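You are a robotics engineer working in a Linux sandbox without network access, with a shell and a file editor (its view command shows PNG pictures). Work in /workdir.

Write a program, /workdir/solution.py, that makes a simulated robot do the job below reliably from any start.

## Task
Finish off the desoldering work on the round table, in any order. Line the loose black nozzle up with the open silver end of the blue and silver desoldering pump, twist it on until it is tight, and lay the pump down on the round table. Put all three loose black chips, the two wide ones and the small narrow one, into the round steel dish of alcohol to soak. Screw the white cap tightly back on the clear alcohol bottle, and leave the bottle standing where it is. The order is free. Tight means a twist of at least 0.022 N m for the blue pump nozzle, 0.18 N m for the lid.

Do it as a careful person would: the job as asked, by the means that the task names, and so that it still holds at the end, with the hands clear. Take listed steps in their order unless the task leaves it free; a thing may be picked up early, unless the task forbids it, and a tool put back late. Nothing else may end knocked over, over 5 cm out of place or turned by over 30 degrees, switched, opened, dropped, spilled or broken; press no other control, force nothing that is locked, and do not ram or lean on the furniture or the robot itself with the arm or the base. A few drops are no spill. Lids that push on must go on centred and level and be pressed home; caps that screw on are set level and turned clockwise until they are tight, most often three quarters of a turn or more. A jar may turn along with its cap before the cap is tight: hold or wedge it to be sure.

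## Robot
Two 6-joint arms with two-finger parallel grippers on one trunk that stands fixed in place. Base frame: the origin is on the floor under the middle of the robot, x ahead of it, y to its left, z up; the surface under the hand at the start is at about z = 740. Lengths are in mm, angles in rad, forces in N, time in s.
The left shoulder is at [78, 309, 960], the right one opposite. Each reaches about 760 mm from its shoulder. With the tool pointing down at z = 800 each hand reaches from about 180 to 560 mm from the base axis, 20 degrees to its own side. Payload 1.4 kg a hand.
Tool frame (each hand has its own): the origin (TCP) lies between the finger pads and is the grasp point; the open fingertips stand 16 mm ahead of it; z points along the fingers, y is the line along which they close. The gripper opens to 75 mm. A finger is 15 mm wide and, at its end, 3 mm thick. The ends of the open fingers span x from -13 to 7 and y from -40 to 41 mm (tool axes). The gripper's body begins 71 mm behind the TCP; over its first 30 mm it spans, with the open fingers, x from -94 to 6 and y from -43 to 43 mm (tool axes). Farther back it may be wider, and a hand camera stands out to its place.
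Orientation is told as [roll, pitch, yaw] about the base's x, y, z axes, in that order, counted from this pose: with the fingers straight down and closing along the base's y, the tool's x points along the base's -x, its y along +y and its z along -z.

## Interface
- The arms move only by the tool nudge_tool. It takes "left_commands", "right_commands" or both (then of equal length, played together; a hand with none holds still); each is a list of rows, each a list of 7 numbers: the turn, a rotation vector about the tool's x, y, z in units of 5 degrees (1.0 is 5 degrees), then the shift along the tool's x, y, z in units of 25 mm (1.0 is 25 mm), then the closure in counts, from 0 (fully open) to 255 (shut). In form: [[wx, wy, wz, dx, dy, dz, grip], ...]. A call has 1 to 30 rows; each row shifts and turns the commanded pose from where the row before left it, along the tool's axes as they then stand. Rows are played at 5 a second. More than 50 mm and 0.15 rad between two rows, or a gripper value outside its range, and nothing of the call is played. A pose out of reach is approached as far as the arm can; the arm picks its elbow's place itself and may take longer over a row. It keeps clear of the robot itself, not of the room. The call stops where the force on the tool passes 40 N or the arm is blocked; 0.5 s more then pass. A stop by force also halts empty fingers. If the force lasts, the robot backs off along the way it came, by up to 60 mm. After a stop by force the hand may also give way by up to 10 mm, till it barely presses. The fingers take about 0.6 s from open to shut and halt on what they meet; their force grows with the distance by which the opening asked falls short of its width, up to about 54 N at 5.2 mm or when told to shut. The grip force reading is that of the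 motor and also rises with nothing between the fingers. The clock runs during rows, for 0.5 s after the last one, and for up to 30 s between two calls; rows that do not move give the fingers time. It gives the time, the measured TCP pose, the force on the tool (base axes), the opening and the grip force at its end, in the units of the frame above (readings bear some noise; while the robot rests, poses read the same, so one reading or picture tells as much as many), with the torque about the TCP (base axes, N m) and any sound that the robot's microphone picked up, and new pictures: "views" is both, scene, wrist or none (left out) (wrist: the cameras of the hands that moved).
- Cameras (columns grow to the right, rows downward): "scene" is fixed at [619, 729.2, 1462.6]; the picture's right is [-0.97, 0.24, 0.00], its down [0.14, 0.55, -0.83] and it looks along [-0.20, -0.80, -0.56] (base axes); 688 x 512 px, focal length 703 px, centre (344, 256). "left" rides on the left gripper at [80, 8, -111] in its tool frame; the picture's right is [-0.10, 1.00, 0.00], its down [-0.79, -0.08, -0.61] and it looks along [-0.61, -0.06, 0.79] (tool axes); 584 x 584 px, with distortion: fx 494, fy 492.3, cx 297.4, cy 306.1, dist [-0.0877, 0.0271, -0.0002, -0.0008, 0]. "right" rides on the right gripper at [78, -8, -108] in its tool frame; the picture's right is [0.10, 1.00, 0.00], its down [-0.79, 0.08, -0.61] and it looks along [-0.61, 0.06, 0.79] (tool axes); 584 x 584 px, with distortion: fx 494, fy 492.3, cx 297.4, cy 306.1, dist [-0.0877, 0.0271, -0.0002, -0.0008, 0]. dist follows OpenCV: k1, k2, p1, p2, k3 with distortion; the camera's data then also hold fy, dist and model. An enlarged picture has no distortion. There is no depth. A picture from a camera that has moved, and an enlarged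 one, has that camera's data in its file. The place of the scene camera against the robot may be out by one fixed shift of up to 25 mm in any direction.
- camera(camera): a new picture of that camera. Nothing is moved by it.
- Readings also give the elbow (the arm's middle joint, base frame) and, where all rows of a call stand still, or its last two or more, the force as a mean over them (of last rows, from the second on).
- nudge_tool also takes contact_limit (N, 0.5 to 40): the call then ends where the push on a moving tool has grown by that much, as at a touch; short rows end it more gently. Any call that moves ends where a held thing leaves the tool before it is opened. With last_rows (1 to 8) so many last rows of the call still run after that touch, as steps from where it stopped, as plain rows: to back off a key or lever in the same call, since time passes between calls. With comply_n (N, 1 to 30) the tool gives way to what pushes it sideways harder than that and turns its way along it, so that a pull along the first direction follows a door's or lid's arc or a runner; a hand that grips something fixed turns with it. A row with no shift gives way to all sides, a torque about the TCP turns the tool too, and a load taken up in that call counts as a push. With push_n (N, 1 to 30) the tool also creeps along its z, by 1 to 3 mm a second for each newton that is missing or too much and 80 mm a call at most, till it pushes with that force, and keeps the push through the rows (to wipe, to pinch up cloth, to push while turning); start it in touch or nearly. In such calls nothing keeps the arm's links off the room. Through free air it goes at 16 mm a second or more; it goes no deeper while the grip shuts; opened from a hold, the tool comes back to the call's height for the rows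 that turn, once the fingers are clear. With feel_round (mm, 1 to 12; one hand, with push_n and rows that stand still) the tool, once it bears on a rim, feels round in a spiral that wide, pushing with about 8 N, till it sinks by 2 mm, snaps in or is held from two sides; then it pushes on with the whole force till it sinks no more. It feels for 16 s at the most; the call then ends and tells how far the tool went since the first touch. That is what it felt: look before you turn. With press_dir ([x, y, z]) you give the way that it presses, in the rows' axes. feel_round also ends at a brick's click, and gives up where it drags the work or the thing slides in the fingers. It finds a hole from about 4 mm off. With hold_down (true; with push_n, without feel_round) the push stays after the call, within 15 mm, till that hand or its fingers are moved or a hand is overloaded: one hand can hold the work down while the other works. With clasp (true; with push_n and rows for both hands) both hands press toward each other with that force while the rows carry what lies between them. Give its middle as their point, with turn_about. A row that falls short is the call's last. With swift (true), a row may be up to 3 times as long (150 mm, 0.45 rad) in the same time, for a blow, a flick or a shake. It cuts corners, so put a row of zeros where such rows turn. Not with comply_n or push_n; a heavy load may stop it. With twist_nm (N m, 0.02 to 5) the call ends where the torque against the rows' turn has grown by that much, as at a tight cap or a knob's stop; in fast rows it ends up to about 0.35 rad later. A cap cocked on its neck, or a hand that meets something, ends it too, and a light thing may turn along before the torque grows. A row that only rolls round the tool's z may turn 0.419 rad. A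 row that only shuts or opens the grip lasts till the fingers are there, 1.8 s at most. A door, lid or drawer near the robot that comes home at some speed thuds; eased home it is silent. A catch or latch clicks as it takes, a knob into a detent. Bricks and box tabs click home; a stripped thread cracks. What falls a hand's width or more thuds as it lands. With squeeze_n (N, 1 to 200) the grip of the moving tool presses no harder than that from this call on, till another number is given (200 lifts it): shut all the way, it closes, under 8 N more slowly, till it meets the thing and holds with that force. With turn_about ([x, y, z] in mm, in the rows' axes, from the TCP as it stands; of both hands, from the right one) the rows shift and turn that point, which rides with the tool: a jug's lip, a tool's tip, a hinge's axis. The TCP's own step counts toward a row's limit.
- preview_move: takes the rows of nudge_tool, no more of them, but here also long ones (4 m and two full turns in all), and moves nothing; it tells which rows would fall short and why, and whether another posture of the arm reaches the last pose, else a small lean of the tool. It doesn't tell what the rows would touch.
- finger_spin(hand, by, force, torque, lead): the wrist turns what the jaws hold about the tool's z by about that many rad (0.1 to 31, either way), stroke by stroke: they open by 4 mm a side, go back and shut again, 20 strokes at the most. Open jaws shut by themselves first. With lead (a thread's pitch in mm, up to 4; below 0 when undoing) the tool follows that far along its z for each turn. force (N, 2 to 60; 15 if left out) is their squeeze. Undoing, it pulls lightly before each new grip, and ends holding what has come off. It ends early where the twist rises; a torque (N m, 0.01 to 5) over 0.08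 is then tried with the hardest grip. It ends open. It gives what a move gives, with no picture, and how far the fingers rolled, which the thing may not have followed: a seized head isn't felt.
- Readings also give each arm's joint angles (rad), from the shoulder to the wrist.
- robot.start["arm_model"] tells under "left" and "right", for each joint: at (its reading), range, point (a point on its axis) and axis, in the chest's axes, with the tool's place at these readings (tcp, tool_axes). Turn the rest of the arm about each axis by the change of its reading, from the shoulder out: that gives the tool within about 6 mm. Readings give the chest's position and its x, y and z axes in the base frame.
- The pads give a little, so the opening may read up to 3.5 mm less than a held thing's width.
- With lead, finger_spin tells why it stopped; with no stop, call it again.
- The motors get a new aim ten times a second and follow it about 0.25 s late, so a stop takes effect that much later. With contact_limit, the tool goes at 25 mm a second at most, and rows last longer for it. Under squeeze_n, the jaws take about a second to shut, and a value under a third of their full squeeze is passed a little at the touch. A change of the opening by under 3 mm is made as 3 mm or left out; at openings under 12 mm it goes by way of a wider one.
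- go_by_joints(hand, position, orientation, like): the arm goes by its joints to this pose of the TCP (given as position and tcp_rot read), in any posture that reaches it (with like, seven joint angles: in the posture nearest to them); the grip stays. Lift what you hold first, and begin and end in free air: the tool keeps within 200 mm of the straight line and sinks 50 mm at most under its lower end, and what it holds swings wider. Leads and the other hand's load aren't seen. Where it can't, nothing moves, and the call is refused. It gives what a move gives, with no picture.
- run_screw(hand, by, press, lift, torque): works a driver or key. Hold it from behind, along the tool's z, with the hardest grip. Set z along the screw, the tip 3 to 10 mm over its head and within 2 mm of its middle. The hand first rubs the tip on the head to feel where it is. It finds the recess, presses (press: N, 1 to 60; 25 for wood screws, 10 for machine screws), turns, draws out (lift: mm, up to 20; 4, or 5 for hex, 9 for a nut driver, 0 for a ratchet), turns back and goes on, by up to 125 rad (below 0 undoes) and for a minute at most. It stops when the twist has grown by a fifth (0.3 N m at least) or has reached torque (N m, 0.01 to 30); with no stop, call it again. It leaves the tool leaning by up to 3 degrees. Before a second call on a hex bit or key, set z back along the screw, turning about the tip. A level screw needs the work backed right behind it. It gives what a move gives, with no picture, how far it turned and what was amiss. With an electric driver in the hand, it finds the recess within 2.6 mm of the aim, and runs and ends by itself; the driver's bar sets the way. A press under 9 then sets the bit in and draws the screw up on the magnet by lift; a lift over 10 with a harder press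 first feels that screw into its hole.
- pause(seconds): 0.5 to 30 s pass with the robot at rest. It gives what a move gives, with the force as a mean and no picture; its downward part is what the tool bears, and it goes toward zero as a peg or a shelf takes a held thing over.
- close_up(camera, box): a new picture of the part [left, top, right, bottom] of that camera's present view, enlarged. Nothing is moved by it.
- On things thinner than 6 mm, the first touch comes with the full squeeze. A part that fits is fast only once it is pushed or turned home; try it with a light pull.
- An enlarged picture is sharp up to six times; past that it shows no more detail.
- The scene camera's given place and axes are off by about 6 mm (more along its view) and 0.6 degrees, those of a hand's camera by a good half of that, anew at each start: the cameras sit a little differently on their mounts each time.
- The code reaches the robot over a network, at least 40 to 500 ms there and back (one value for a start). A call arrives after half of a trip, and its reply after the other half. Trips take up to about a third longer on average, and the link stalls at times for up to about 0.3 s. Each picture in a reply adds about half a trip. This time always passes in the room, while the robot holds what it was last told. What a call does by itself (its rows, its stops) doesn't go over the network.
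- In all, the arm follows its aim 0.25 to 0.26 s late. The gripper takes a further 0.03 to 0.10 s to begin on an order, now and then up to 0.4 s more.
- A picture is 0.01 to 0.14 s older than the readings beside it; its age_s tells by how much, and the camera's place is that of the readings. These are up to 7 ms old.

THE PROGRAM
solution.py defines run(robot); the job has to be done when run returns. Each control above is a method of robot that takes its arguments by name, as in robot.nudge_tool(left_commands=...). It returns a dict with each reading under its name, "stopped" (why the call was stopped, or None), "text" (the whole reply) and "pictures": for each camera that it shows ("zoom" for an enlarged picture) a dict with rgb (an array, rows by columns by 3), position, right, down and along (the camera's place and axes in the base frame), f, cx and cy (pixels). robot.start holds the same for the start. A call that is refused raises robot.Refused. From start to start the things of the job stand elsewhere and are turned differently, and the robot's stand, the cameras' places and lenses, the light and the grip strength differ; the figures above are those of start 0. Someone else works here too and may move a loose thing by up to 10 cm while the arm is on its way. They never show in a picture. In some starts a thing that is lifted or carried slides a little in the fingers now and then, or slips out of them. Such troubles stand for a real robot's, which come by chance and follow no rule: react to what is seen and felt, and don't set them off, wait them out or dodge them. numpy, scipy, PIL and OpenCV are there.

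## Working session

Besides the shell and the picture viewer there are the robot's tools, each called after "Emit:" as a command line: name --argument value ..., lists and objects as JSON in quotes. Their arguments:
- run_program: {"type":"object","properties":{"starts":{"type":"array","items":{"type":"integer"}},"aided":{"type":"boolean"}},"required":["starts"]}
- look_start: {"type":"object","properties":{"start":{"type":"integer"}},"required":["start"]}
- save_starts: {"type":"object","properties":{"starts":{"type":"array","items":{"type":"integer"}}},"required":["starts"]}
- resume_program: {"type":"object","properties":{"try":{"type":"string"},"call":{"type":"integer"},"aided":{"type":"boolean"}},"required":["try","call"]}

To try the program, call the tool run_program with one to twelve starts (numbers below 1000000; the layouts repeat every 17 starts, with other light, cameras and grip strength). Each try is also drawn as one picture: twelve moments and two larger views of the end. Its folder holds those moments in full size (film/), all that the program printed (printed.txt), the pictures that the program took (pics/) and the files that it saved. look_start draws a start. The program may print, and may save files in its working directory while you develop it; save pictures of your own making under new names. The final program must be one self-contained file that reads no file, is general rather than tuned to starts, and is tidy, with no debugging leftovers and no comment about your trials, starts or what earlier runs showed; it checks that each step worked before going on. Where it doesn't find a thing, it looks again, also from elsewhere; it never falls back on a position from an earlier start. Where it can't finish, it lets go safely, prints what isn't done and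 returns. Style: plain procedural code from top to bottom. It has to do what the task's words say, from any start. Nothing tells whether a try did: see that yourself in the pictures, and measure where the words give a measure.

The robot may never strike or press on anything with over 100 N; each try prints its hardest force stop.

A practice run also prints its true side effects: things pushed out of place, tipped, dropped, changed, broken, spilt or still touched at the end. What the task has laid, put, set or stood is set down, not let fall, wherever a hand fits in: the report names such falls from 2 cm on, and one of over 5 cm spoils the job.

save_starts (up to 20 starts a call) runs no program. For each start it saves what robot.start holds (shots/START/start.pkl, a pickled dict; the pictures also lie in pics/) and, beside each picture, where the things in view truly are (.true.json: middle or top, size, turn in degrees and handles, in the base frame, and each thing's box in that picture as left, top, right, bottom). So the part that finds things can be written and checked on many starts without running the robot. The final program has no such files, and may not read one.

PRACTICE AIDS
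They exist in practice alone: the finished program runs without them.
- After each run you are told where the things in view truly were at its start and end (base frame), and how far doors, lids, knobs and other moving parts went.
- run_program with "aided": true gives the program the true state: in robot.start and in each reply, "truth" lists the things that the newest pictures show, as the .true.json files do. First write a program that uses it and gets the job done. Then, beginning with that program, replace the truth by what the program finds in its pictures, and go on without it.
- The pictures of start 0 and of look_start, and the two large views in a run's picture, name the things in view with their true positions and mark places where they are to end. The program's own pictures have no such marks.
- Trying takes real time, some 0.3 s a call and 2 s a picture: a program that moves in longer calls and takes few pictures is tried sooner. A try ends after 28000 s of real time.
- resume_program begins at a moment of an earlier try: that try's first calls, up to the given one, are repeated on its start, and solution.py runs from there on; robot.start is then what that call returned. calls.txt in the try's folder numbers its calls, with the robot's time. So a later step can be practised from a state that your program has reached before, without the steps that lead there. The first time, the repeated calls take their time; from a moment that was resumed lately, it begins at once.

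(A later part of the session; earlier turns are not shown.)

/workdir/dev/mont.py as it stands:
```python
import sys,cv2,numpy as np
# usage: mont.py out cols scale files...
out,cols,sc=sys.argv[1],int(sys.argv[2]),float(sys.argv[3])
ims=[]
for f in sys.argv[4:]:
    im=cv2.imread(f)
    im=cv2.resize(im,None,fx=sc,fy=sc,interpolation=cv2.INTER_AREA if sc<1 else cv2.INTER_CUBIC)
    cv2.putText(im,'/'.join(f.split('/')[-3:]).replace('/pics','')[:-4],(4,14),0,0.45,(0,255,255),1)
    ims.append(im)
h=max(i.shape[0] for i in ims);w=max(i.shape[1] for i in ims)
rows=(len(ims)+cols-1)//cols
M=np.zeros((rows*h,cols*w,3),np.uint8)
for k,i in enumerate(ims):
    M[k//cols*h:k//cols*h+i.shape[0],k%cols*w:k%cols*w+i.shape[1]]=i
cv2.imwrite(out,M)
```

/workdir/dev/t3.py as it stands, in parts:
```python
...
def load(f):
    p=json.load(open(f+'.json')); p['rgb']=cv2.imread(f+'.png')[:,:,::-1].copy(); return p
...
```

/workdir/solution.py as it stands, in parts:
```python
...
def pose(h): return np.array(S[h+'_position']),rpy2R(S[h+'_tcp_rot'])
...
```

```bash
mkdir -p /workdir/dev/p; cd /workdir/dev/p; cat > a_head.py <<'E'
"""Finish off the desoldering work: chips into the dish, nozzle on the pump, cap on the bottle.

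The arms' readings are several degrees off, so every hand picture is matched against the
weave of the tablecloth as the scene camera sees it.  That gives the true pose of the hand.
All places below are in that table frame, in mm; angles are in rad.
"""
import cv2
import numpy as np
from scipy.optimize import least_squares
from scipy.spatial.transform import Rotation

HANDS = ("left", "right")
TABLE_Z = 740.0
CLEAR_Z = 945.0                    # height of the TCP at which the fingers pass over everything
TIP = 16.0                         # the fingertips stand this far ahead of the TCP
UP = np.array([0.0, 0.0, 1.0])
TOOL_DOWN = np.diag([-1.0, 1.0, -1.0])
JOINTS = [0, 1, 3, 4, 5, 6]        # the readings' third joint is fixed
SAG = np.radians([0.0, 0.05, 0.05, 0.7, 0.6, 0.3])    # usual give of each joint per N m

state = {}                         # the robot, its latest readings, the table and the things
arms = {}                          # for each hand: its model, calibration and last command


class Trouble(Exception):
    """A step did not work out."""


# ---------------------------------------------------------------- geometry

def norm(v):
    return float(np.linalg.norm(v))


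def unit(v):
    return np.asarray(v, float) / norm(v)


def turn(rotvec):
    return cv2.Rodrigues(np.asarray(rotvec, float))[0]


def rotvec_of(matrix):
    return Rotation.from_matrix(matrix).as_rotvec()


def orthonormal(matrix):
    u, _, vt = np.linalg.svd(matrix)
    return u @ vt


def attitude(yaw, lean=0.0):
    """Tool axes: turned by yaw, the fingers leaning away from the camera's side by lean."""
    return turn([0, 0, yaw]) @ turn([0, -lean, 0]) @ TOOL_DOWN


def heading(angle):
    return np.array([np.cos(angle), np.sin(angle), 0.0])


def wrap(angle):
    return (angle + np.pi) % (2 * np.pi) - np.pi


def at_height(point, height):
    return np.array([point[0], point[1], TABLE_Z + height])


E
cat > b_kin.py <<'E'
# ---------------------------------------------------------------- arm model

def load_arm(hand, start):
    model = start["arm_model"][hand]
    chest = np.array(start["chest position"], float)
    axes = np.array(model["axis"], float)[JOINTS]
    camera = make_view(start["pictures"][hand])
    position, rotation = read_pose(hand)
    arm = dict(at=np.array(model["at"])[JOINTS], limits=np.array(model["range"])[JOINTS],
               points=np.array(model["point"])[JOINTS] + chest,
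               axes=axes / np.linalg.norm(axes, axis=1)[:, None],
               tcp=np.array(model["tcp"]) + chest, tool=orthonormal(np.array(model["tool_axes"]).T),
               eye=rotation.T @ (camera["C"] - position), eye_axes=rotation.T @ camera["R"],
               offsets=np.zeros(6), sag=SAG.copy(), shift=np.zeros(3),
               fix=(np.zeros(3), np.zeros(3)), grip=0)
    arms[hand] = arm
    arm["aim"] = read_joints(hand)


def chain(hand, q):
    """The tool's place and axes, and each joint's point and axis, at the joint angles q."""
    arm = arms[hand]
    rotation, shift, points, axes = np.eye(3), np.zeros(3), [], []
    for point, axis, angle in zip(arm["points"], arm["axes"], q - arm["at"]):
        points.append(rotation @ point + shift)
        axes.append(rotation @ axis)
        step = turn(axis * angle)
        shift = shift + rotation @ (point - step @ point)
        rotation = rotation @ step
    return rotation @ arm["tcp"] + shift, rotation @ arm["tool"], np.array(points), np.array(axes)


def gravity_torques(hand, q):
    position, rotation, points, axes = chain(hand, q)
    middles = np.array([(points[1] + points[2]) / 2, (points[2] + points[3]) / 2, points[4],
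                        points[5], position + rotation @ [-44, 0, -90]])
    weights = np.array([1.5, 1.0, 0.45, 0.4, 0.7]) * 9.81e-3
    torques = np.zeros(6)
    for j in range(1, 6):
        lever = weights[j - 1:] @ (middles[j - 1:] - points[j])
        torques[j] = axes[j, 1] * lever[0] - axes[j, 0] * lever[1]
    return torques


def true_chain(hand, q):
    """As chain, but where the arm truly stands when its joints read q."""
    arm = arms[hand]
    position, rotation, points, axes = chain(hand, q + arm["offsets"] + arm["sag"] * gravity_torques(hand, q))
    shift = arm["shift"] + arm["fix"][0]
    return position + shift, turn(arm["fix"][1]) @ rotation, points + shift, axes


def solve_joints(hand, position, rotation, q, model=true_chain, steps=40):
    """Joint readings near q that bring the tool to a pose, and by how much (mm) they miss it."""
    low, high = arms[hand]["limits"].T
    for _ in range(steps):
        here, axes_here, points, axes = model(hand, q)
        error = np.r_[position - here, 200 * cv2.Rodrigues(rotation @ axes_here.T)[0].ravel()]
        if norm(error) < 0.02:
            break
        jacobian = np.vstack([np.cross(axes, here - points).T, 200 * axes.T])
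        step = np.linalg.solve(jacobian.T @ jacobian + 50 * np.eye(6), jacobian.T @ error)
        moved = np.clip(q + step * min(1.0, 0.4 / np.abs(step).max()), low, high)
        if np.abs(moved - q).max() < 1e-4:
            break
        q = moved
    return q, norm(error)


def bearing(hand, point):
    """The direction from an arm's base to a point."""
    base = arms[hand]["points"][0]
    return np.arctan2(point[1] - base[1], point[0] - base[0])


def posture(hand, position, rotation, margin=0.06):
    """Joint readings for a pose, well inside their ranges and with the elbow bent, or None."""
    side = 1.0 if hand == "right" else -1.0
    towards = bearing(hand, position)
    roll = wrap(towards - np.arctan2(-rotation[0, 1], rotation[1, 1]))
    seed = np.array([side * towards, 0.7, 1.3, 1.0, np.pi / 2, np.clip(side * roll, -2, 2)])
    q, miss = solve_joints(hand, position, rotation, seed)
    low, high = arms[hand]["limits"].T
    inside = np.all(q > low + margin) and np.all(q < high - margin) and q[2] > 0.42 + margin
    return q if miss < 0.3 and inside else None


def read_pose(hand):
    readings = state["readings"]
    rotation = Rotation.from_euler("xyz", readings[hand + "_tcp_rot"]).as_matrix() @ TOOL_DOWN
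    return np.array(readings[hand + "_position"], float), rotation


def read_joints(hand):
    """The joint readings, refined by the finer reading of the tool's place."""
    q = np.array(state["readings"][hand + "_joint angles"], float)[JOINTS]
    return solve_joints(hand, *read_pose(hand), q, chain, steps=2)[0]


def tool_pose(hand):
    return true_chain(hand, read_joints(hand))[:2]


def opening(hand):
    return state["readings"][hand + "_grip_width"]


E
cat > c_move.py <<'E'
# ---------------------------------------------------------------- moving

def call(name, **arguments):
    reply = getattr(state["robot"], name)(**arguments)
    state["readings"].update({key: value for key, value in reply.items() if key != "pictures"})
    return reply


def rows_through(hand, path, grip):
    """Rows for nudge_tool that lead the command through a list of joint angles."""
    rows = []
    position, rotation = chain(hand, arms[hand]["aim"])[:2]
    for q in path:
        next_position, next_rotation = chain(hand, q)[:2]
        spin = rotvec_of(rotation.T @ next_rotation)
        parts = int(max(norm(spin) / 0.145, norm(next_position - position) / 48)) + 1
        for _ in range(parts):
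            shift = rotation.T @ (next_position - position) / parts
            rows.append([*map(float, spin / parts / np.radians(5)), *map(float, shift / 25), int(grip)])
            rotation = rotation @ turn(spin / parts)
        position, rotation = next_position, next_rotation
    return rows


def play(hand, path, **options):
    """Lead the command through a list of joint angles.  Returns why it stopped, or None."""
    arm = arms[hand]
    rows = rows_through(hand, path, arm["grip"])
    for first in range(0, len(rows), 30):
        reply = call("nudge_tool", **{hand + "_commands": rows[first:first + 30]}, **options)
        if reply["stopped"]:
            arm["aim"] = read_joints(hand)
            return reply["stopped"]
    arm["aim"] = path[-1] if np.abs(path[-1] - read_joints(hand)).max() < 0.15 else read_joints(hand)
    return None


def swing(hand, q, pace=1.0):
    """Go by the joints to the readings q, through free air."""
    arm = arms[hand]
    begin = arm["aim"]
    travel = norm(chain(hand, q)[0] - chain(hand, begin)[0])
    count = int(max(travel / 35, np.abs(q - begin).max() / 0.11) / pace) + 2
    shares = np.linspace(0, 1, count + 1)[1:]
    arm["fix"] = (np.zeros(3), np.zeros(3))
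    stopped = play(hand, [begin + (q - begin) * (s + (1 - np.cos(np.pi * s)) / 2) / 2 for s in shares])
    if stopped:
        raise Trouble(f"the {hand} arm was stopped on its way: {stopped}")


def straight_path(hand, position, rotation, step):
    """Joint readings along the straight line from where the tool stands to a pose."""
    q = read_joints(hand)
    begin, begin_rotation = true_chain(hand, q)[:2]
    spin = rotvec_of(rotation @ begin_rotation.T)
    count = int(max(norm(position - begin) / step, norm(spin) / 0.1)) + 1
    path = []
    for share in np.linspace(0, 1, count + 1)[1:]:
        q = solve_joints(hand, begin + share * (position - begin), turn(share * spin) @ begin_rotation, q)[0]
        path.append(q)
    return path


def line(hand, position, rotation=None, step=20.0, **options):
    """Move the tool straight to a pose.  Returns why it stopped, or None."""
    rotation = tool_pose(hand)[1] if rotation is None else rotation
    return play(hand, straight_path(hand, position, rotation, step), **options)


def set_grip(hand, width, squeeze=200):
    """Open or shut the fingers to a width in mm."""
    arms[hand]["grip"] = int(round(np.clip(255 * (1 - width / 75), 0, 255)))
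    call("nudge_tool", **{hand + "_commands": [[0, 0, 0, 0, 0, 0, arms[hand]["grip"]]]}, squeeze_n=squeeze)


def park(hand):
    side = 1.0 if hand == "left" else -1.0
    swing(hand, posture(hand, np.array([235.0, side * 400, 1010.0]), attitude(side * 0.5)))


E
cat > d_view.py <<'E'
# ---------------------------------------------------------------- pictures

def make_view(picture):
    axes = orthonormal(np.array([picture["right"], picture["down"], picture["along"]], float).T)
    lens = np.array([[picture["f"], 0, picture["cx"]], [0, picture.get("fy", picture["f"]), picture["cy"]], [0, 0, 1.0]])
    return dict(rgb=np.ascontiguousarray(picture["rgb"]), C=np.array(picture["position"], float), R=axes,
                K=lens, dist=np.array(picture.get("dist", np.zeros(5)), float))


def project(view, points):
    local = (points - view["C"]) @ view["R"]
    depth = np.maximum(local[..., 2], 1e-3)
    x, y = local[..., 0] / depth, local[..., 1] / depth
    k1, k2, p1, p2, _ = view["dist"]
    if k1:
        r2 = np.minimum(x * x + y * y, 2.0)
        scale = 1 + k1 * r2 + k2 * r2 * r2
        x, y = (x * scale + 2 * p1 * x * y + p2 * (r2 + 2 * x * x),
                y * scale + p1 * (r2 + 2 * y * y) + 2 * p2 * x * y)
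    lens = view["K"]
    return np.stack([lens[0, 0] * x + lens[0, 2], lens[1, 1] * y + lens[1, 2]], -1)


def rays(view, pixels):
    flat = cv2.undistortPoints(np.array(pixels, float).reshape(-1, 1, 2), view["K"], view["dist"]).reshape(-1, 2)
    return np.c_[flat, np.ones(len(flat))] @ view["R"].T


def on_level(view, pixels, height=0.0):
    """Where the rays through pixels meet the level plane at a height over the table."""
    directions = rays(view, pixels)
    return view["C"] + directions * ((TABLE_Z + height - view["C"][2]) / directions[:, 2])[:, None]


def sample(view, points, image=None):
    """The picture's values at a two-dimensional array of points in space."""
    pixels = project(view, points).astype(np.float32)
    return cv2.remap(view["rgb"] if image is None else image, pixels[..., 0], pixels[..., 1], cv2.INTER_LINEAR)


def level_grid(corner, shape, pitch, height=0.0):
    grid = np.empty((*shape, 3), np.float32)
    grid[..., 0] = (corner[0] + pitch * np.arange(shape[0]))[:, None]
    grid[..., 1] = corner[1] + pitch * np.arange(shape[1])
    grid[..., 2] = TABLE_Z + height
    return grid


def displaced(view, change):
    """A view whose camera is shifted by change[:3] and turned by change[3:] mm at 300 mm."""
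    return dict(view, C=view["C"] + change[:3], R=turn(change[3:] / 300) @ view["R"])


def blur(image, sigma):
    return cv2.GaussianBlur(image, (0, 0), sigma)


def scene_view(box=None):
    if box is None:
        view = make_view(call("camera", camera="scene")["pictures"]["scene"])
    else:
        view = make_view(call("close_up", camera="scene", box=[int(v) for v in box])["pictures"]["zoom"])
    return dict(view, C=state["scene"]["C"], R=state["scene"]["R"])


def scene_close_up(middle, reach):
    """An enlarged scene picture of everything within reach of a point."""
    whole = state["scene"]
    rows, columns = whole["rgb"].shape[:2]
    half = reach * whole["K"][0, 0] / norm(middle - whole["C"]) * np.array([1.0, rows / columns])
    centre = np.clip(project(whole, middle), half, [columns, rows] - half)
    return scene_view([*(centre - half), *(centre + half)])


def hand_view(hand, box=None):
    """A new picture of a hand's camera, placed by the calibrated arm model."""
    if box is None:
        view = make_view(call("camera", camera=hand)["pictures"][hand])
    else:
        view = make_view(call("close_up", camera=hand, box=[int(v) for v in box])["pictures"]["zoom"])
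    return dict(view, **camera_pose(hand, *tool_pose(hand)), hand=hand, q=read_joints(hand))


def camera_pose(hand, position, rotation):
    return dict(C=position + rotation @ arms[hand]["eye"], R=rotation @ arms[hand]["eye_axes"])


E
cat > e_cloth.py <<'E'
# ---------------------------------------------------------------- the hand's true pose, from the tablecloth

MAP_PITCH = 0.6
MAP_SIZE = 1200
PATCH = 18


def weave(rgb):
    """The cloth's fine mottle at unit contrast in a picture of the table's plane, and where it shows."""
    colour = rgb.astype(np.float32)
    grey = np.log(colour.mean(2) + 5)
    smooth = blur(colour, 1.7)
    plain = np.abs(blur(grey, 1.5) - blur(grey, 4.2)) < 0.06
    cloth = plain & (smooth.mean(2) > 45) & (smooth[..., 0] > smooth[..., 2])
    cloth = cv2.erode(cloth.astype(np.uint8), np.ones((5, 5))).astype(np.float32)

    def local_mean(image, sigma):
        return blur(image * cloth, sigma) / (blur(cloth, sigma) + 1e-4)

    fine = (local_mean(grey, 0.85) - local_mean(grey, 4.2)) * cloth
    return fine / np.sqrt(local_mean(fine * fine, 6.5) + 1e-6) * cloth, cloth


def build_map(views):
    """Lay the weave of the views together; later views replace earlier ones."""
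    corner = state["table"][:2] - MAP_SIZE * MAP_PITCH / 2
    grid = level_grid(corner, (MAP_SIZE, MAP_SIZE), MAP_PITCH)
    pattern, known = np.zeros((2, MAP_SIZE, MAP_SIZE), np.float32)
    for view in views:
        fine, cloth = weave(sample(view, grid))
        pattern, known = np.where(cloth > 0, fine, pattern), np.maximum(known, cloth)
    state["map"] = dict(grid=grid, pattern=pattern, known=known)


def match_patches(view, search, most):
    """Points of the table as the view places them, and where the map has the same weave."""
    grid, pattern, known = (state["map"][key] for key in ("grid", "pattern", "known"))
    shown = np.argwhere((sample(view, grid[::8, ::8]).max(2) > 45) & (known[::8, ::8] > 0)) * 8
    if len(shown) < 40:
        return np.zeros((0, 3)), np.zeros((0, 3))
    border = PATCH + search
    low, high = np.maximum(shown.min(0), search), np.minimum(shown.max(0), MAP_SIZE - search)
    fine, cloth = weave(sample(view, grid[low[0]:high[0], low[1]:high[1]]))
    cover = cv2.blur(cloth, (2 * PATCH, 2 * PATCH))[PATCH:-PATCH:16, PATCH:-PATCH:16]
    places = np.argwhere(cover > 0.75) * 16 + PATCH
    seen, mapped = [], []
    for i, j in places[np.unique(np.linspace(0, len(places) - 1, min(most, len(places))).astype(int))]:
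        a, b = low + (i, j)
        score = cv2.matchTemplate(pattern[a - border:a + border, b - border:b + border],
                                  fine[i - PATCH:i + PATCH, j - PATCH:j + PATCH], cv2.TM_CCORR)
        k, m = np.unravel_index(score.argmax(), score.shape)
        if score[k, m] > 0.25 * (2 * PATCH) ** 2 and 0 < min(k, m) and max(k, m) < 2 * search:
            shift = [k + peak_offset(*score[k - 1:k + 2, m]) - search, m + peak_offset(*score[k, m - 1:m + 2]) - search, 0]
            seen.append(grid[a, b])
            mapped.append(grid[a, b] + MAP_PITCH * np.array(shift))
    return np.array(seen, float).reshape(-1, 3), np.array(mapped, float).reshape(-1, 3)


def peak_offset(before, peak, after):
    return 0.5 * (after - before) / max(2 * peak - after - before, 1e-9)


def fit_camera(view, points, pixels):
    """The view with its camera placed so that the points fall on the pixels, and what is left over."""
    fit = least_squares(lambda x: np.r_[(project(displaced(view, x), points) - pixels).ravel(), x * 0.02],
                        np.zeros(6), loss="soft_l1", f_scale=0.3)
    return displaced(view, fit.x), fit.fun[:-6]


def register(view, rough=False):
    """The view with its camera placed by the weave, or None if too little of that is matched."""
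    stages = [(100, 2.5, 90), (12, 1.5, 150), (3, 1.0, 250)] if rough else [(20, 1.2, 100), (3, 0.5, 250)]
    for search, tolerance, most in stages:
        seen, mapped = match_patches(view, search, most)
        if len(seen) < 15:
            return None
        agree = cv2.findHomography(seen[:, :2], mapped[:, :2], cv2.RANSAC, tolerance, maxIters=5000)[1].ravel() > 0
        if agree.sum() < 12:
            return None
        points, pixels = mapped[agree], project(view, seen[agree])
        view = fit_camera(view, points, pixels)[0]
    return dict(view, points=points, pixels=pixels) if len(points) >= 25 else None


def look(hand):
    """Take a hand picture and correct the hand's pose by it."""
    arm = arms[hand]
    view = hand_view(hand)
    placed = register(view)
    if placed is None or np.linalg.eigvalsh(np.cov(placed["points"][:, :2].T))[0] < 12 ** 2:
        return view
    position, rotation = tool_pose(hand)
    seen_rotation = placed["R"] @ arm["eye_axes"].T
    seen_position = placed["C"] - seen_rotation @ arm["eye"]
    arm["fix"] = (arm["fix"][0] + seen_position - position,
                  rotvec_of(seen_rotation @ rotation.T @ turn(arm["fix"][1])))
    return placed


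E
cat > f_survey.py <<'E'
# ---------------------------------------------------------------- survey and calibration

def find_table(view):
    """The middle of the round table, from the largest even patch of cloth that a scene picture shows."""
    corner, pitch = np.array([0.0, -600.0]), 3.0
    colour = blur(sample(view, level_grid(corner, (400, 400), pitch)).astype(np.float32), 1) + 1
    warmth = np.log(colour[..., 0] / colour[..., 2])
    light = colour.mean(2) > 0.6 * np.percentile(colour.mean(2), 93)
    cloth = cv2.morphologyEx((light & (warmth < 0.5)).astype(np.uint8), cv2.MORPH_CLOSE, np.ones((9, 9)))
    inside = cv2.circle(np.zeros((241, 241), np.float32), (120, 120), 100, 1, -1)
    outside = cv2.circle(np.zeros((241, 241), np.float32), (120, 120), 112, 1, 16)
    score = cv2.filter2D(cloth.astype(np.float32), -1, inside - outside, borderType=cv2.BORDER_CONSTANT)
    return at_height(corner + pitch * np.array(np.unravel_index(score.argmax(), score.shape)), 0)


def viewing_posture(hand, point, roll, height, lean=0.0, bank=0.0):
    """Joint readings from which the hand's camera has a point of the table in the clear part of its picture."""
    yaw = bearing(hand, point) + roll
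    for extra in np.arange(0.0, 0.9, 0.1):
        for ahead in (0.4, 0.55):
            rotation = attitude(yaw, lean + extra) @ turn([bank, 0, 0])
            sight = rotation @ [-np.sin(ahead), 0, np.cos(ahead)]
            eye = point + sight * height / sight[2]
            position = eye - rotation @ arms[hand]["eye"]
            q = posture(hand, position, rotation)
            if q is not None and position[2] >= CLEAR_Z - 15:
                return q
    return None


def survey_views(hand):
    """Pictures of the hand's side of the table from well differing postures."""
    side = 1.0 if hand == "left" else -1.0
    stations = [(-50, 200, 0.0, 320, -0.2, 0.0), (-140, 150, -1.3, 320, 0.0, 0.0), (-170, 60, 0.0, 380, -0.1, 0.2),
                (-130, 0, 1.2, 320, 0.0, 0.0), (-40, 60, 0.0, 310, 0.2, -0.2)]
    views = []
    for dx, dy, roll, height, lean, bank in stations:
        q = viewing_posture(hand, state["table"] + [dx, side * dy, 0], side * roll, height, lean, side * bank)
        if q is not None:
            swing(hand, q)
            views.append(hand_view(hand))
    return views


E
cat > y_log.py <<'E'
import pickle, time
np.set_printoptions(precision=2, suppress=True, linewidth=200)
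LOG = []
_call = call
def call(name, **a):
    r = _call(name, **a)
    LOG.append((name, a, {k: v for k, v in r.items() if k != 'pictures'}, r.get('pictures')))
    return r
def dump(extra=None):
    pickle.dump((state['robot'].start, LOG, extra), open('log.pkl', 'wb'))
E
cat > ../x1.py <<'E'
def run(robot):
    state.update(robot=robot, readings=dict(robot.start))
    for hand in HANDS:
        load_arm(hand, robot.start)
    state["scene"] = make_view(robot.start["pictures"]["scene"])
    for hand in HANDS:
        park(hand)
    whole = scene_view()
    state["table"] = find_table(whole)
    tiles = [scene_close_up(state["table"] + [-110, dy, 0], 210) for dy in (-130, 130)]
    views = []
    for hand in HANDS:
        views += survey_views(hand)
        park(hand)
    print(state['table'], len(views))
    dump((whole, tiles, views))
E
cd ..; cat > build.sh <<'E'
#!/bin/bash
# build.sh experiment.py : parts + logging + experiment -> solution.py
cd /workdir/dev; cat p/[a-w]_*.py p/y_log.py "$@" > ../solution.py; cat p/[a-w]_*.py > sol.py
E
chmod +x build.sh; ./build.sh x1.py; cat > t6.py <<'E'
from sol import *
import pickle,json
np.set_printoptions(precision=2,suppress=True,linewidth=200)
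for s in range(17):
    st=pickle.load(open(f'../shots/{s}/start.pkl','rb'))
    state.update(readings=dict(st))
    for h in HANDS: load_arm(h,st)
    T=[t for t in json.load(open(f'../shots/{s}/pics/000_scene.true.json'))['things'] if t['name']=='round table'][0]['top']
    t=find_table(make_view(st['pictures']['scene'])); state['table']=t
    print(s,t-T,end=' ')
    for h in HANDS:
        side = 1.0 if h == "left" else -1.0
        assert posture(h, np.array([235.0, side * 400, 1010.0]), attitude(side * 0.5)) is not None
        stations = [(-50, 200, 0.0, 320, -0.2, 0.0), (-140, 150, -1.3, 320, 0.0, 0.0), (-170, 60, 0.0, 380, -0.1, 0.2),
                (-130, 0, 1.2, 320, 0.0, 0.0), (-40, 60, 0.0, 310, 0.2, -0.2)]
        for dx, dy, roll, height, lean, bank in stations:
            q = viewing_posture(h, state["table"] + [dx, side * dy, 0], side * roll, height, lean, side * bank)
            if s==8: print('\n',q,None if q is None else chain(h,q)[0],end='')
            else: print(int(q is not None),end='')
    print()
E
python3 t6.py
```

```text
0 [ 7. 11.  0.] 1110111111
1 [-5. -6.  0.] 1110111101
2 [-9. 24.  0.] 1111111111
3 [  4. -14.   0.] 1111111101
4 [  7. -10.   0.] 1110111111
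5 [13. 16.  0.] 1111111101
6 [-14.  12.   0.] 1111111101
7 [-17.   6.   0.] 1110111101
8 [20. -4.  0.] 
 [0.29 0.49 1.28 1.26 1.57 0.02] [424.23 192.64 961.59]
 [ 0.27  0.68  1.01  1.43  1.57 -1.45] [492.15 226.23 954.  ]
 [ 0.34  0.16  1.47  1.45  1.35 -0.28] [ 317.08  181.53 1023.83]
 None None
 [0.71 0.53 1.21 1.23 1.81 0.22] [384.68  58.68 962.34]
 [0.14 0.7  0.98 1.44 1.57 0.02] [ 456.44 -245.15  953.3 ]
 [ 0.24  0.61  1.13  1.39  1.57 -1.32] [ 474.49 -243.72  953.5 ]
 [ 0.16  0.02  1.64  1.45  1.35 -0.32] [ 295.29 -239.11 1023.09]
 None None
 [0.56 0.76 0.84 1.37 1.81 0.19] [455.84 -87.61 963.16]
9 [-29.   3.   0.] 1111111111
10 [2. 6. 0.] 1110111101
11 [-11.  12.   0.] 1110111101
12 [-2. 29.  0.] 1111111111
13 [10. 10.  0.] 1111111101
14 [ 6. 12.  0.] 1111111111
15 [-10.  35.   0.] 1110111101
16 [-16.  17.   0.] 1110111101
```

```bash
cd /workdir/dev; sed -i 's/(-130, 0, 1.2, 320, 0.0, 0.0), (-40, 60, 0.0, 310, 0.2, -0.2)/(-170, 70, 1.1, 310, 0.0, 0.0), (-50, 60, 0.0, 320, 0.25, -0.2)/' p/f_survey.py t6.py; ./build.sh x1.py; python3 t6.py | awk '{printf "%s ",$NF}'
```

```text
1111111111 1111111111 1111111111 1111111111 1111111111 1111111111 1111111111 1111111111 0.] 961.59] ] 1023.83] 944.21] 978.39] ] ] 1023.09] 943.64] 977.61] 1111111111 1111111111 1111111111 1111111111 1111111111 1111111111 1111111111 1111111111 
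```

Emit:
run_program --starts '[0,1,3,5,7,8,10,11,13,15]' --aided true

```text
start 0: the program ran to its end; ended at 41 s after 27 calls; force stops 0; side effects: none; picture: runs/006_start0/film.png
truly, at the start (base frame, mm): alcohol bottle middle [421.0, 126.0, 806.0], turned 173.0 degrees; salvaged KVM3618T driver chip middle [370.0, -169.0, 742.0], turned -114.0 degrees; wash dish middle [484.0, -107.0, 763.0], turned 86.0 degrees; salvaged KVM3618 driver chip middle [461.0, -257.0, 742.0], turned -111.0 degrees; logic chip middle [423.0, -49.0, 743.0], turned 88.0 degrees; blue desoldering pump middle [384.0, -14.0, 750.0], turned -52.0 degrees; round table top [530.0, -35.0, 740.0], turned -45.0 degrees; blue pump nozzle middle [332.0, -120.0, 753.0], turned -45.0 degrees; blue pump release button middle [395.0, -6.0, 761.0], slid to -0.0 (shut 0.0, open 2.0); lid middle [290.0, 35.0, 748.0], turned -45.0 degrees; blue pump plunger middle [434.0, 24.0, 753.0], slid to -0.0 (shut 0.0, open 26.0); blue soldering iron middle [624.0, -232.0, 755.0], turned -97.0 degrees; white pocket screwdriver middle [650.0, -110.0, 746.0], turned 174.0 degrees
truly, at the end (base frame, mm): alcohol bottle middle [421.0, 126.0, 806.0], turned 173.0 degrees; salvaged KVM3618T driver chip middle [370.0, -169.0, 742.0], turned -114.0 degrees; wash dish middle [484.0, -107.0, 763.0], turned 86.0 degrees; salvaged KVM3618 driver chip middle [461.0, -257.0, 742.0], turned -111.0 degrees; logic chip middle [423.0, -49.0, 743.0], turned 88.0 degrees; blue desoldering pump middle [384.0, -14.0, 750.0], turned -52.0 degrees; round table top [530.0, -35.0, 740.0], turned -45.0 degrees; blue pump nozzle middle [332.0, -120.0, 753.0], turned -45.0 degrees
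truly, parts that move: blue pump release button slides from 0 (shut) to 2 (open) mm: -0 at the start, -0 to -0 on the way, -0 at the end; blue pump plunger slides from 0 (shut) to 26 (open) mm: -0 at the start, -0 to -0 on the way, -0 at the end
[537. -24. 740.] 10

start 1: the program ran to its end; ended at 43 s after 27 calls; force stops 0; side effects: none; picture: runs/006_start1/film.png
truly, at the start (base frame, mm): alcohol bottle middle [423.0, 144.0, 806.0], turned -93.0 degrees; salvaged KVM3618T driver chip middle [436.0, -72.0, 742.0], turned 137.0 degrees; wash dish middle [523.0, -94.0, 763.0], turned 147.0 degrees; salvaged KVM3618 driver chip middle [546.0, -265.0, 742.0], turned 69.0 degrees; logic chip middle [513.0, -216.0, 743.0], turned -60.0 degrees; blue desoldering pump middle [419.0, 21.0, 750.0], turned -52.0 degrees; round table top [566.0, 0.0, 740.0], turned -45.0 degrees; blue pump nozzle middle [368.0, -85.0, 753.0], turned -45.0 degrees; blue pump release button middle [430.0, 30.0, 761.0], slid to -0.0 (shut 0.0, open 2.0); lid middle [325.0, 71.0, 748.0], turned -45.0 degrees; blue pump plunger middle [469.0, 60.0, 753.0], slid to -0.0 (shut 0.0, open 26.0)
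truly, at the end (base frame, mm): alcohol bottle middle [423.0, 144.0, 806.0], turned -93.0 degrees; salvaged KVM3618T driver chip middle [436.0, -72.0, 742.0], turned 137.0 degrees; wash dish middle [523.0, -94.0, 763.0], turned 147.0 degrees; salvaged KVM3618 driver chip middle [546.0, -265.0, 742.0], turned 69.0 degrees; logic chip middle [513.0, -216.0, 743.0], turned -60.0 degrees; blue desoldering pump middle [419.0, 21.0, 750.0], turned -52.0 degrees; round table top [566.0, 0.0, 740.0], turned -45.0 degrees; lid middle [325.0, 71.0, 748.0], turned -45.0 degrees; blue pump nozzle middle [368.0, -85.0, 753.0], turned -45.0 degrees
truly, parts that move: blue pump release button slides from 0 (shut) to 2 (open) mm: -0 at the start, -0 to -0 on the way, -0 at the end; blue pump plunger slides from 0 (shut) to 26 (open) mm: -0 at the start, -0 to -0 on the way, -0 at the end
[561.  -6. 740.] 10

start 3: the program ran to its end; ended at 48 s after 27 calls; force stops 0; side effects: none; picture: runs/006_start3/film.png
truly, at the start (base frame, mm): alcohol bottle middle [450.0, 205.0, 806.0], turned -102.0 degrees; salvaged KVM3618T driver chip middle [406.0, -97.0, 742.0], turned -119.0 degrees; wash dish middle [465.0, 6.0, 763.0], turned 49.0 degrees; salvaged KVM3618 driver chip middle [482.0, -188.0, 742.0], turned -61.0 degrees; logic chip middle [454.0, -115.0, 743.0], turned 163.0 degrees; blue desoldering pump middle [384.0, 56.0, 750.0], turned -52.0 degrees; round table top [530.0, 35.0, 740.0], turned -45.0 degrees; blue pump nozzle middle [332.0, -49.0, 753.0], turned -45.0 degrees; blue pump release button middle [395.0, 65.0, 761.0], slid to -0.0 (shut 0.0, open 2.0); lid middle [290.0, 106.0, 748.0], turned -45.0 degrees; blue pump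 plunger middle [434.0, 95.0, 753.0], slid to -0.0 (shut 0.0, open 26.0); blue soldering iron middle [624.0, -161.0, 755.0], turned -97.0 degrees; white pocket screwdriver middle [650.0, -39.0, 746.0], turned 174.0 degrees
truly, at the end (base frame, mm): alcohol bottle middle [450.0, 205.0, 806.0], turned -102.0 degrees; salvaged KVM3618T driver chip middle [406.0, -97.0, 742.0], turned -119.0 degrees; wash dish middle [465.0, 6.0, 763.0], turned 49.0 degrees; salvaged KVM3618 driver chip middle [482.0, -188.0, 742.0], turned -61.0 degrees; logic chip middle [454.0, -115.0, 743.0], turned 163.0 degrees; blue desoldering pump middle [384.0, 56.0, 750.0], turned -52.0 degrees; round table top [530.0, 35.0, 740.0], turned -45.0 degrees; lid middle [290.0, 106.0, 748.0], turned -45.0 degrees; blue pump plunger middle [434.0, 95.0, 753.0], slid to -0.0 (shut 0.0, open 26.0); blue pump release button middle [395.0, 65.0, 761.0], slid to -0.0 (shut 0.0, open 2.0)
truly, parts that move: blue pump release button slides from 0 (shut) to 2 (open) mm: -0 at the start, -0 to -0 on the way, -0 at the end; blue pump plunger slides from 0 (shut) to 26 (open) mm: -0 at the start, -0 to -0 on the way, -0 at the end
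[534.  21. 740.] 10

start 5: the program ran to its end; ended at 43 s after 27 calls; force stops 0; side effects: none; picture: runs/006_start5/film.png
truly, at the start (base frame, mm): alcohol bottle middle [449.0, 230.0, 806.0], turned -18.0 degrees; salvaged KVM3618T driver chip middle [506.0, -222.0, 742.0], turned -103.0 degrees; wash dish middle [437.0, -18.0, 763.0], turned -132.0 degrees; salvaged KVM3618 driver chip middle [470.0, -181.0, 742.0], turned 121.0 degrees; logic chip middle [476.0, -128.0, 743.0], turned 124.0 degrees; blue desoldering pump middle [384.0, 56.0, 750.0], turned -52.0 degrees; round table top [530.0, 35.0, 740.0], turned -45.0 degrees; blue pump nozzle middle [332.0, -49.0, 753.0], turned -45.0 degrees; blue pump release button middle [395.0, 65.0, 761.0], slid to -0.0 (shut 0.0, open 2.0); lid middle [290.0, 106.0, 748.0], turned -45.0 degrees; blue pump plunger middle [434.0, 95.0, 753.0], slid to -0.0 (shut 0.0, open 26.0); blue soldering iron middle [624.0, -161.0, 755.0], turned -97.0 degrees; white pocket screwdriver middle [650.0, -39.0, 746.0], turned 174.0 degrees
truly, at the end (base frame, mm): alcohol bottle middle [449.0, 230.0, 806.0], turned -18.0 degrees; salvaged KVM3618T driver chip middle [506.0, -222.0, 742.0], turned -103.0 degrees; wash dish middle [437.0, -18.0, 763.0], turned -132.0 degrees; salvaged KVM3618 driver chip middle [470.0, -181.0, 742.0], turned 121.0 degrees; logic chip middle [476.0, -128.0, 743.0], turned 124.0 degrees; blue desoldering pump middle [384.0, 56.0, 750.0], turned -52.0 degrees; round table top [530.0, 35.0, 740.0], turned -45.0 degrees; lid middle [290.0, 106.0, 748.0], turned -45.0 degrees; blue pump plunger middle [434.0, 95.0, 753.0], slid to -0.0 (shut 0.0, open 26.0);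 blue pump nozzle middle [332.0, -49.0, 753.0], turned -45.0 degrees; blue pump release button middle [395.0, 65.0, 761.0], slid to -0.0 (shut 0.0, open 2.0)
truly, parts that move: blue pump release button slides from 0 (shut) to 2 (open) mm: -0 at the start, -0 to -0 on the way, -0 at the end; blue pump plunger slides from 0 (shut) to 26 (open) mm: -0 at the start, -0 to -0 on the way, -0 at the end
[543.  54. 740.] 10

start 7: the program ran to its end; ended at 42 s after 27 calls; force stops 0; side effects: none; picture: runs/006_start7/film.png
truly, at the start (base frame, mm): alcohol bottle middle [490.0, 129.0, 806.0], turned 3.0 degrees; salvaged KVM3618T driver chip middle [451.0, -67.0, 742.0], turned 90.0 degrees; wash dish middle [520.0, -107.0, 763.0], turned -140.0 degrees; salvaged KVM3618 driver chip middle [507.0, -225.0, 742.0], turned -158.0 degrees; logic chip middle [413.0, -110.0, 743.0], turned 36.0 degrees; blue desoldering pump middle [419.0, 21.0, 750.0], turned -52.0 degrees; round table top [566.0, 0.0, 740.0], turned -45.0 degrees; blue pump nozzle middle [368.0, -85.0, 753.0], turned -45.0 degrees; blue pump release button middle [430.0, 30.0, 761.0], slid to -0.0 (shut 0.0, open 2.0); lid middle [325.0, 71.0, 748.0], turned -45.0 degrees; blue pump plunger middle [469.0, 60.0, 753.0], slid to -0.0 (shut 0.0, open 26.0)
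truly, at the end (base frame, mm): alcohol bottle middle [490.0, 129.0, 806.0], turned 3.0 degrees; salvaged KVM3618T driver chip middle [451.0, -67.0, 742.0], turned 90.0 degrees; wash dish middle [520.0, -107.0, 763.0], turned -140.0 degrees; salvaged KVM3618 driver chip middle [507.0, -225.0, 742.0], turned -158.0 degrees; logic chip middle [413.0, -110.0, 743.0], turned 36.0 degrees; blue desoldering pump middle [419.0, 21.0, 750.0], turned -52.0 degrees; round table top [566.0, 0.0, 740.0], turned -45.0 degrees; lid middle [325.0, 71.0, 748.0], turned -45.0 degrees; blue pump nozzle middle [368.0, -85.0, 753.0], turned -45.0 degrees
truly, parts that move: blue pump release button slides from 0 (shut) to 2 (open) mm: -0 at the start, -0 to -0 on the way, -0 at the end; blue pump plunger slides from 0 (shut) to 26 (open) mm: -0 at the start, -0 to -0 on the way, -0 at the end
[549.   6. 740.] 10

start 8: the program ran to its end; ended at 43 s after 27 calls; force stops 0; side effects: none; picture: runs/006_start8/film.png
truly, at the start (base frame, mm): alcohol bottle middle [512.0, 118.0, 806.0], turned 123.0 degrees; salvaged KVM3618T driver chip middle [529.0, -233.0, 742.0], turned -76.0 degrees; wash dish middle [587.0, -134.0, 763.0], turned -45.0 degrees; salvaged KVM3618 driver chip middle [582.0, -293.0, 742.0], turned 19.0 degrees; logic chip middle [499.0, -122.0, 743.0], turned -137.0 degrees; blue desoldering pump middle [454.0, -14.0, 750.0], turned -52.0 degrees; round table top [601.0, -35.0, 740.0], turned -45.0 degrees; blue pump nozzle middle [403.0, -120.0, 753.0], turned -45.0 degrees; lid middle [361.0, 35.0, 748.0], turned -45.0 degrees; blue pump plunger middle [505.0, 25.0, 753.0], slid to -0.0 (shut 0.0, open 26.0)
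truly, at the end (base frame, mm): alcohol bottle middle [512.0, 118.0, 806.0], turned 123.0 degrees; salvaged KVM3618T driver chip middle [529.0, -233.0, 742.0], turned -76.0 degrees; wash dish middle [587.0, -134.0, 763.0], turned -45.0 degrees; salvaged KVM3618 driver chip middle [582.0, -293.0, 742.0], turned 19.0 degrees; logic chip middle [499.0, -122.0, 743.0], turned -137.0 degrees; blue desoldering pump middle [454.0, -14.0, 750.0], turned -52.0 degrees; round table top [601.0, -35.0, 740.0], turned -45.0 degrees; blue pump nozzle middle [403.0, -120.0, 753.0], turned -45.0 degrees
truly, parts that move: blue pump plunger slides from 0 (shut) to 26 (open) mm: -0 at the start, -0 to -0 on the way, -0 at the end; blue pump release button slides from 0 (shut) to 2 (open) mm: -0 at the start, -0 to -0 on the way, -0 at the end
[621. -39. 740.] 10

start 10: the program ran to its end; ended at 49 s after 27 calls; force stops 0; side effects: none; picture: runs/006_start10/film.png
truly, at the start (base frame, mm): alcohol bottle middle [464.0, 187.0, 806.0], turned 113.0 degrees; salvaged KVM3618T driver chip middle [459.0, -117.0, 742.0], turned 94.0 degrees; wash dish middle [542.0, -50.0, 763.0], turned 130.0 degrees; salvaged KVM3618 driver chip middle [511.0, -172.0, 742.0], turned 9.0 degrees; logic chip middle [476.0, -22.0, 743.0], turned 21.0 degrees; blue desoldering pump middle [454.0, 56.0, 750.0], turned -52.0 degrees; round table top [601.0, 36.0, 740.0], turned -45.0 degrees; blue pump nozzle middle [403.0, -49.0, 753.0], turned -45.0 degrees; lid middle [361.0, 106.0, 748.0], turned -45.0 degrees; blue pump release button middle [466.0, 65.0, 761.0], slid to -0.0 (shut 0.0, open 2.0); blue pump plunger middle [505.0, 95.0, 753.0], slid to -0.0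 (shut 0.0, open 26.0)
truly, at the end (base frame, mm): alcohol bottle middle [464.0, 187.0, 806.0], turned 113.0 degrees; salvaged KVM3618T driver chip middle [459.0, -117.0, 742.0], turned 94.0 degrees; wash dish middle [542.0, -50.0, 763.0], turned 130.0 degrees; salvaged KVM3618 driver chip middle [511.0, -172.0, 742.0], turned 9.0 degrees; logic chip middle [476.0, -22.0, 743.0], turned 21.0 degrees; blue desoldering pump middle [454.0, 56.0, 750.0], turned -52.0 degrees; round table top [601.0, 36.0, 740.0], turned -45.0 degrees; lid middle [361.0, 106.0, 748.0], turned -45.0 degrees
truly, parts that move: blue pump release button slides from 0 (shut) to 2 (open) mm: -0 at the start, -0 to -0 on the way, -0 at the end; blue pump plunger slides from 0 (shut) to 26 (open) mm: -0 at the start, -0 to -0 on the way, -0 at the end
[603.  42. 740.] 10

start 11: the program ran to its end; ended at 43 s after 27 calls; force stops 0; side effects: none; picture: runs/006_start11/film.png
truly, at the start (base frame, mm): alcohol bottle middle [385.0, 107.0, 806.0], turned -52.0 degrees; salvaged KVM3618T driver chip middle [419.0, -53.0, 742.0], turned 50.0 degrees; wash dish middle [504.0, -76.0, 763.0], turned -157.0 degrees; salvaged KVM3618 driver chip middle [401.0, -125.0, 742.0], turned -158.0 degrees; logic chip middle [334.0, -51.0, 743.0], turned -13.0 degrees; blue desoldering pump middle [419.0, 21.0, 750.0], turned -52.0 degrees; round table top [566.0, 0.0, 740.0], turned -45.0 degrees; lid middle [325.0, 71.0, 748.0], turned -45.0 degrees; blue pump release button middle [430.0, 30.0, 761.0], slid to -0.0 (shut 0.0, open 2.0); blue pump plunger middle [469.0, 60.0, 753.0], slid to -0.0 (shut 0.0, open 26.0); blue pump nozzle middle [368.0, -85.0, 753.0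], turned -45.0 degrees; newspaper middle [657.0, 100.0, 744.0], its own corners [[498.0, 76.0, 740.0], [524.0, 46.0, 740.0], [722.0, 227.0, 740.0], [697.0, 256.0, 740.0]], 57% lying open
truly, at the end (base frame, mm): alcohol bottle middle [385.0, 107.0, 806.0], turned -52.0 degrees; salvaged KVM3618T driver chip middle [419.0, -53.0, 742.0], turned 50.0 degrees; wash dish middle [504.0, -76.0, 763.0], turned -157.0 degrees; salvaged KVM3618 driver chip middle [401.0, -125.0, 742.0], turned -158.0 degrees; logic chip middle [334.0, -51.0, 743.0], turned -13.0 degrees; blue desoldering pump middle [419.0, 21.0, 750.0], turned -52.0 degrees; round table top [566.0, 0.0, 740.0], turned -45.0 degrees; lid middle [325.0, 71.0, 748.0], turned -45.0 degrees; blue pump nozzle middle [368.0, -85.0, 753.0], turned -45.0 degrees
truly, parts that move: blue pump release button slides from 0 (shut) to 2 (open) mm: -0 at the start, -0 to -0 on the way, -0 at the end; blue pump plunger slides from 0 (shut) to 26 (open) mm: -0 at the start, -0 to -0 on the way, -0 at the end
[561.  30. 740.] 10

start 13: the program ran to its end; ended at 48 s after 27 calls; force stops 0; side effects: none; picture: runs/006_start13/film.png
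truly, at the start (base frame, mm): alcohol bottle middle [496.0, 276.0, 806.0], turned 62.0 degrees; salvaged KVM3618T driver chip middle [509.0, 40.0, 742.0], turned -158.0 degrees; wash dish middle [552.0, -28.0, 763.0], turned -45.0 degrees; salvaged KVM3618 driver chip middle [502.0, -129.0, 742.0], turned 48.0 degrees; logic chip middle [512.0, -86.0, 743.0], turned -45.0 degrees; blue desoldering pump middle [419.0, 92.0, 750.0], turned -52.0 degrees; round table top [566.0, 71.0, 740.0], turned -45.0 degrees; blue pump nozzle middle [368.0, -14.0, 753.0], turned -45.0 degrees; blue pump release button middle [430.0, 100.0, 761.0], slid to -0.0 (shut 0.0, open 2.0); lid middle [325.0, 141.0, 748.0], turned -45.0 degrees; blue pump plunger middle [469.0, 130.0, 753.0], slid to -0.0 (shut 0.0, open 26.0); blue soldering iron middle [659.0, -126.0, 755.0], turned -97.0 degrees; white pocket screwdriver middle [686.0, -4.0, 746.0], turned 174.0 degrees
truly, at the end (base frame, mm): alcohol bottle middle [496.0, 276.0, 806.0], turned 62.0 degrees; salvaged KVM3618T driver chip middle [509.0, 40.0, 742.0], turned -158.0 degrees; wash dish middle [552.0, -28.0, 763.0], turned -45.0 degrees; salvaged KVM3618 driver chip middle [502.0, -129.0, 742.0], turned 48.0 degrees; logic chip middle [512.0, -86.0, 743.0], turned -45.0 degrees; blue desoldering pump middle [419.0, 92.0, 750.0], turned -52.0 degrees; round table top [566.0, 71.0, 740.0], turned -45.0 degrees; lid middle [325.0, 141.0, 748.0], turned -45.0 degrees; blue pump release button middle [430.0, 100.0, 761.0], slid to -0.0 (shut 0.0, open 2.0); blue pump plunger middle [469.0, 130.0, 753.0], slid to -0.0 (shut 0.0, open 26.0)
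truly, parts that move: blue pump release button slides from 0 (shut) to 2 (open) mm: -0 at the start, -0 to -0 on the way, -0 at the end; blue pump plunger slides from 0 (shut) to 26 (open) mm: -0 at the start, -0 to -0 on the way, -0 at the end
[576.  84. 740.] 10

start 15: the program ran to its end; ended at 47 s after 27 calls; force stops 0; side effects: none; picture: runs/006_start15/film.png
truly, at the start (base frame, mm): alcohol bottle middle [429.0, 79.0, 806.0], turned -91.0 degrees; salvaged KVM3618T driver chip middle [509.0, -164.0, 742.0], turned 127.0 degrees; wash dish middle [574.0, -100.0, 763.0], turned -127.0 degrees; salvaged KVM3618 driver chip middle [554.0, -282.0, 742.0], turned -151.0 degrees; logic chip middle [485.0, -115.0, 743.0], turned 151.0 degrees; blue desoldering pump middle [454.0, -14.0, 750.0], turned -52.0 degrees; round table top [601.0, -35.0, 740.0], turned -45.0 degrees; blue pump nozzle middle [403.0, -120.0, 753.0], turned -45.0 degrees; lid middle [361.0, 35.0, 748.0], turned -45.0 degrees; blue pump release button middle [466.0, -6.0, 761.0], slid to -0.0 (shut 0.0, open 2.0); blue pump plunger middle [505.0, 24.0, 753.0], slid to -0.0 (shut 0.0, open 26.0)
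truly, at the end (base frame, mm): alcohol bottle middle [429.0, 79.0, 806.0], turned -91.0 degrees; salvaged KVM3618T driver chip middle [509.0, -164.0, 742.0], turned 127.0 degrees; wash dish middle [574.0, -100.0, 763.0], turned -127.0 degrees; salvaged KVM3618 driver chip middle [554.0, -282.0, 742.0], turned -151.0 degrees; logic chip middle [485.0, -115.0, 743.0], turned 151.0 degrees; blue desoldering pump middle [454.0, -14.0, 750.0], turned -52.0 degrees; round table top [601.0, -35.0, 740.0], turned -45.0 degrees; blue pump nozzle middle [403.0, -120.0, 753.0], turned -45.0 degrees
truly, parts that move: blue pump release button slides from 0 (shut) to 2 (open) mm: -0 at the start, -0 to -0 on the way, -0 at the end; blue pump plunger slides from 0 (shut) to 26 (open) mm: -0 at the start, -0 to -0 on the way, -0 at the end
[591.   0. 740.] 10
```

```bash
cd /workdir; python3 dev/mont.py dev/v.png 5 0.62 $(ls runs/006_start0/pics/*left.png | tail -5) $(ls runs/006_start0/pics/*right.png | tail -5)  $(ls runs/006_start15/pics/*left.png | tail -5) $(ls runs/006_start15/pics/*right.png | tail -5)
```

```text
(no output)
```

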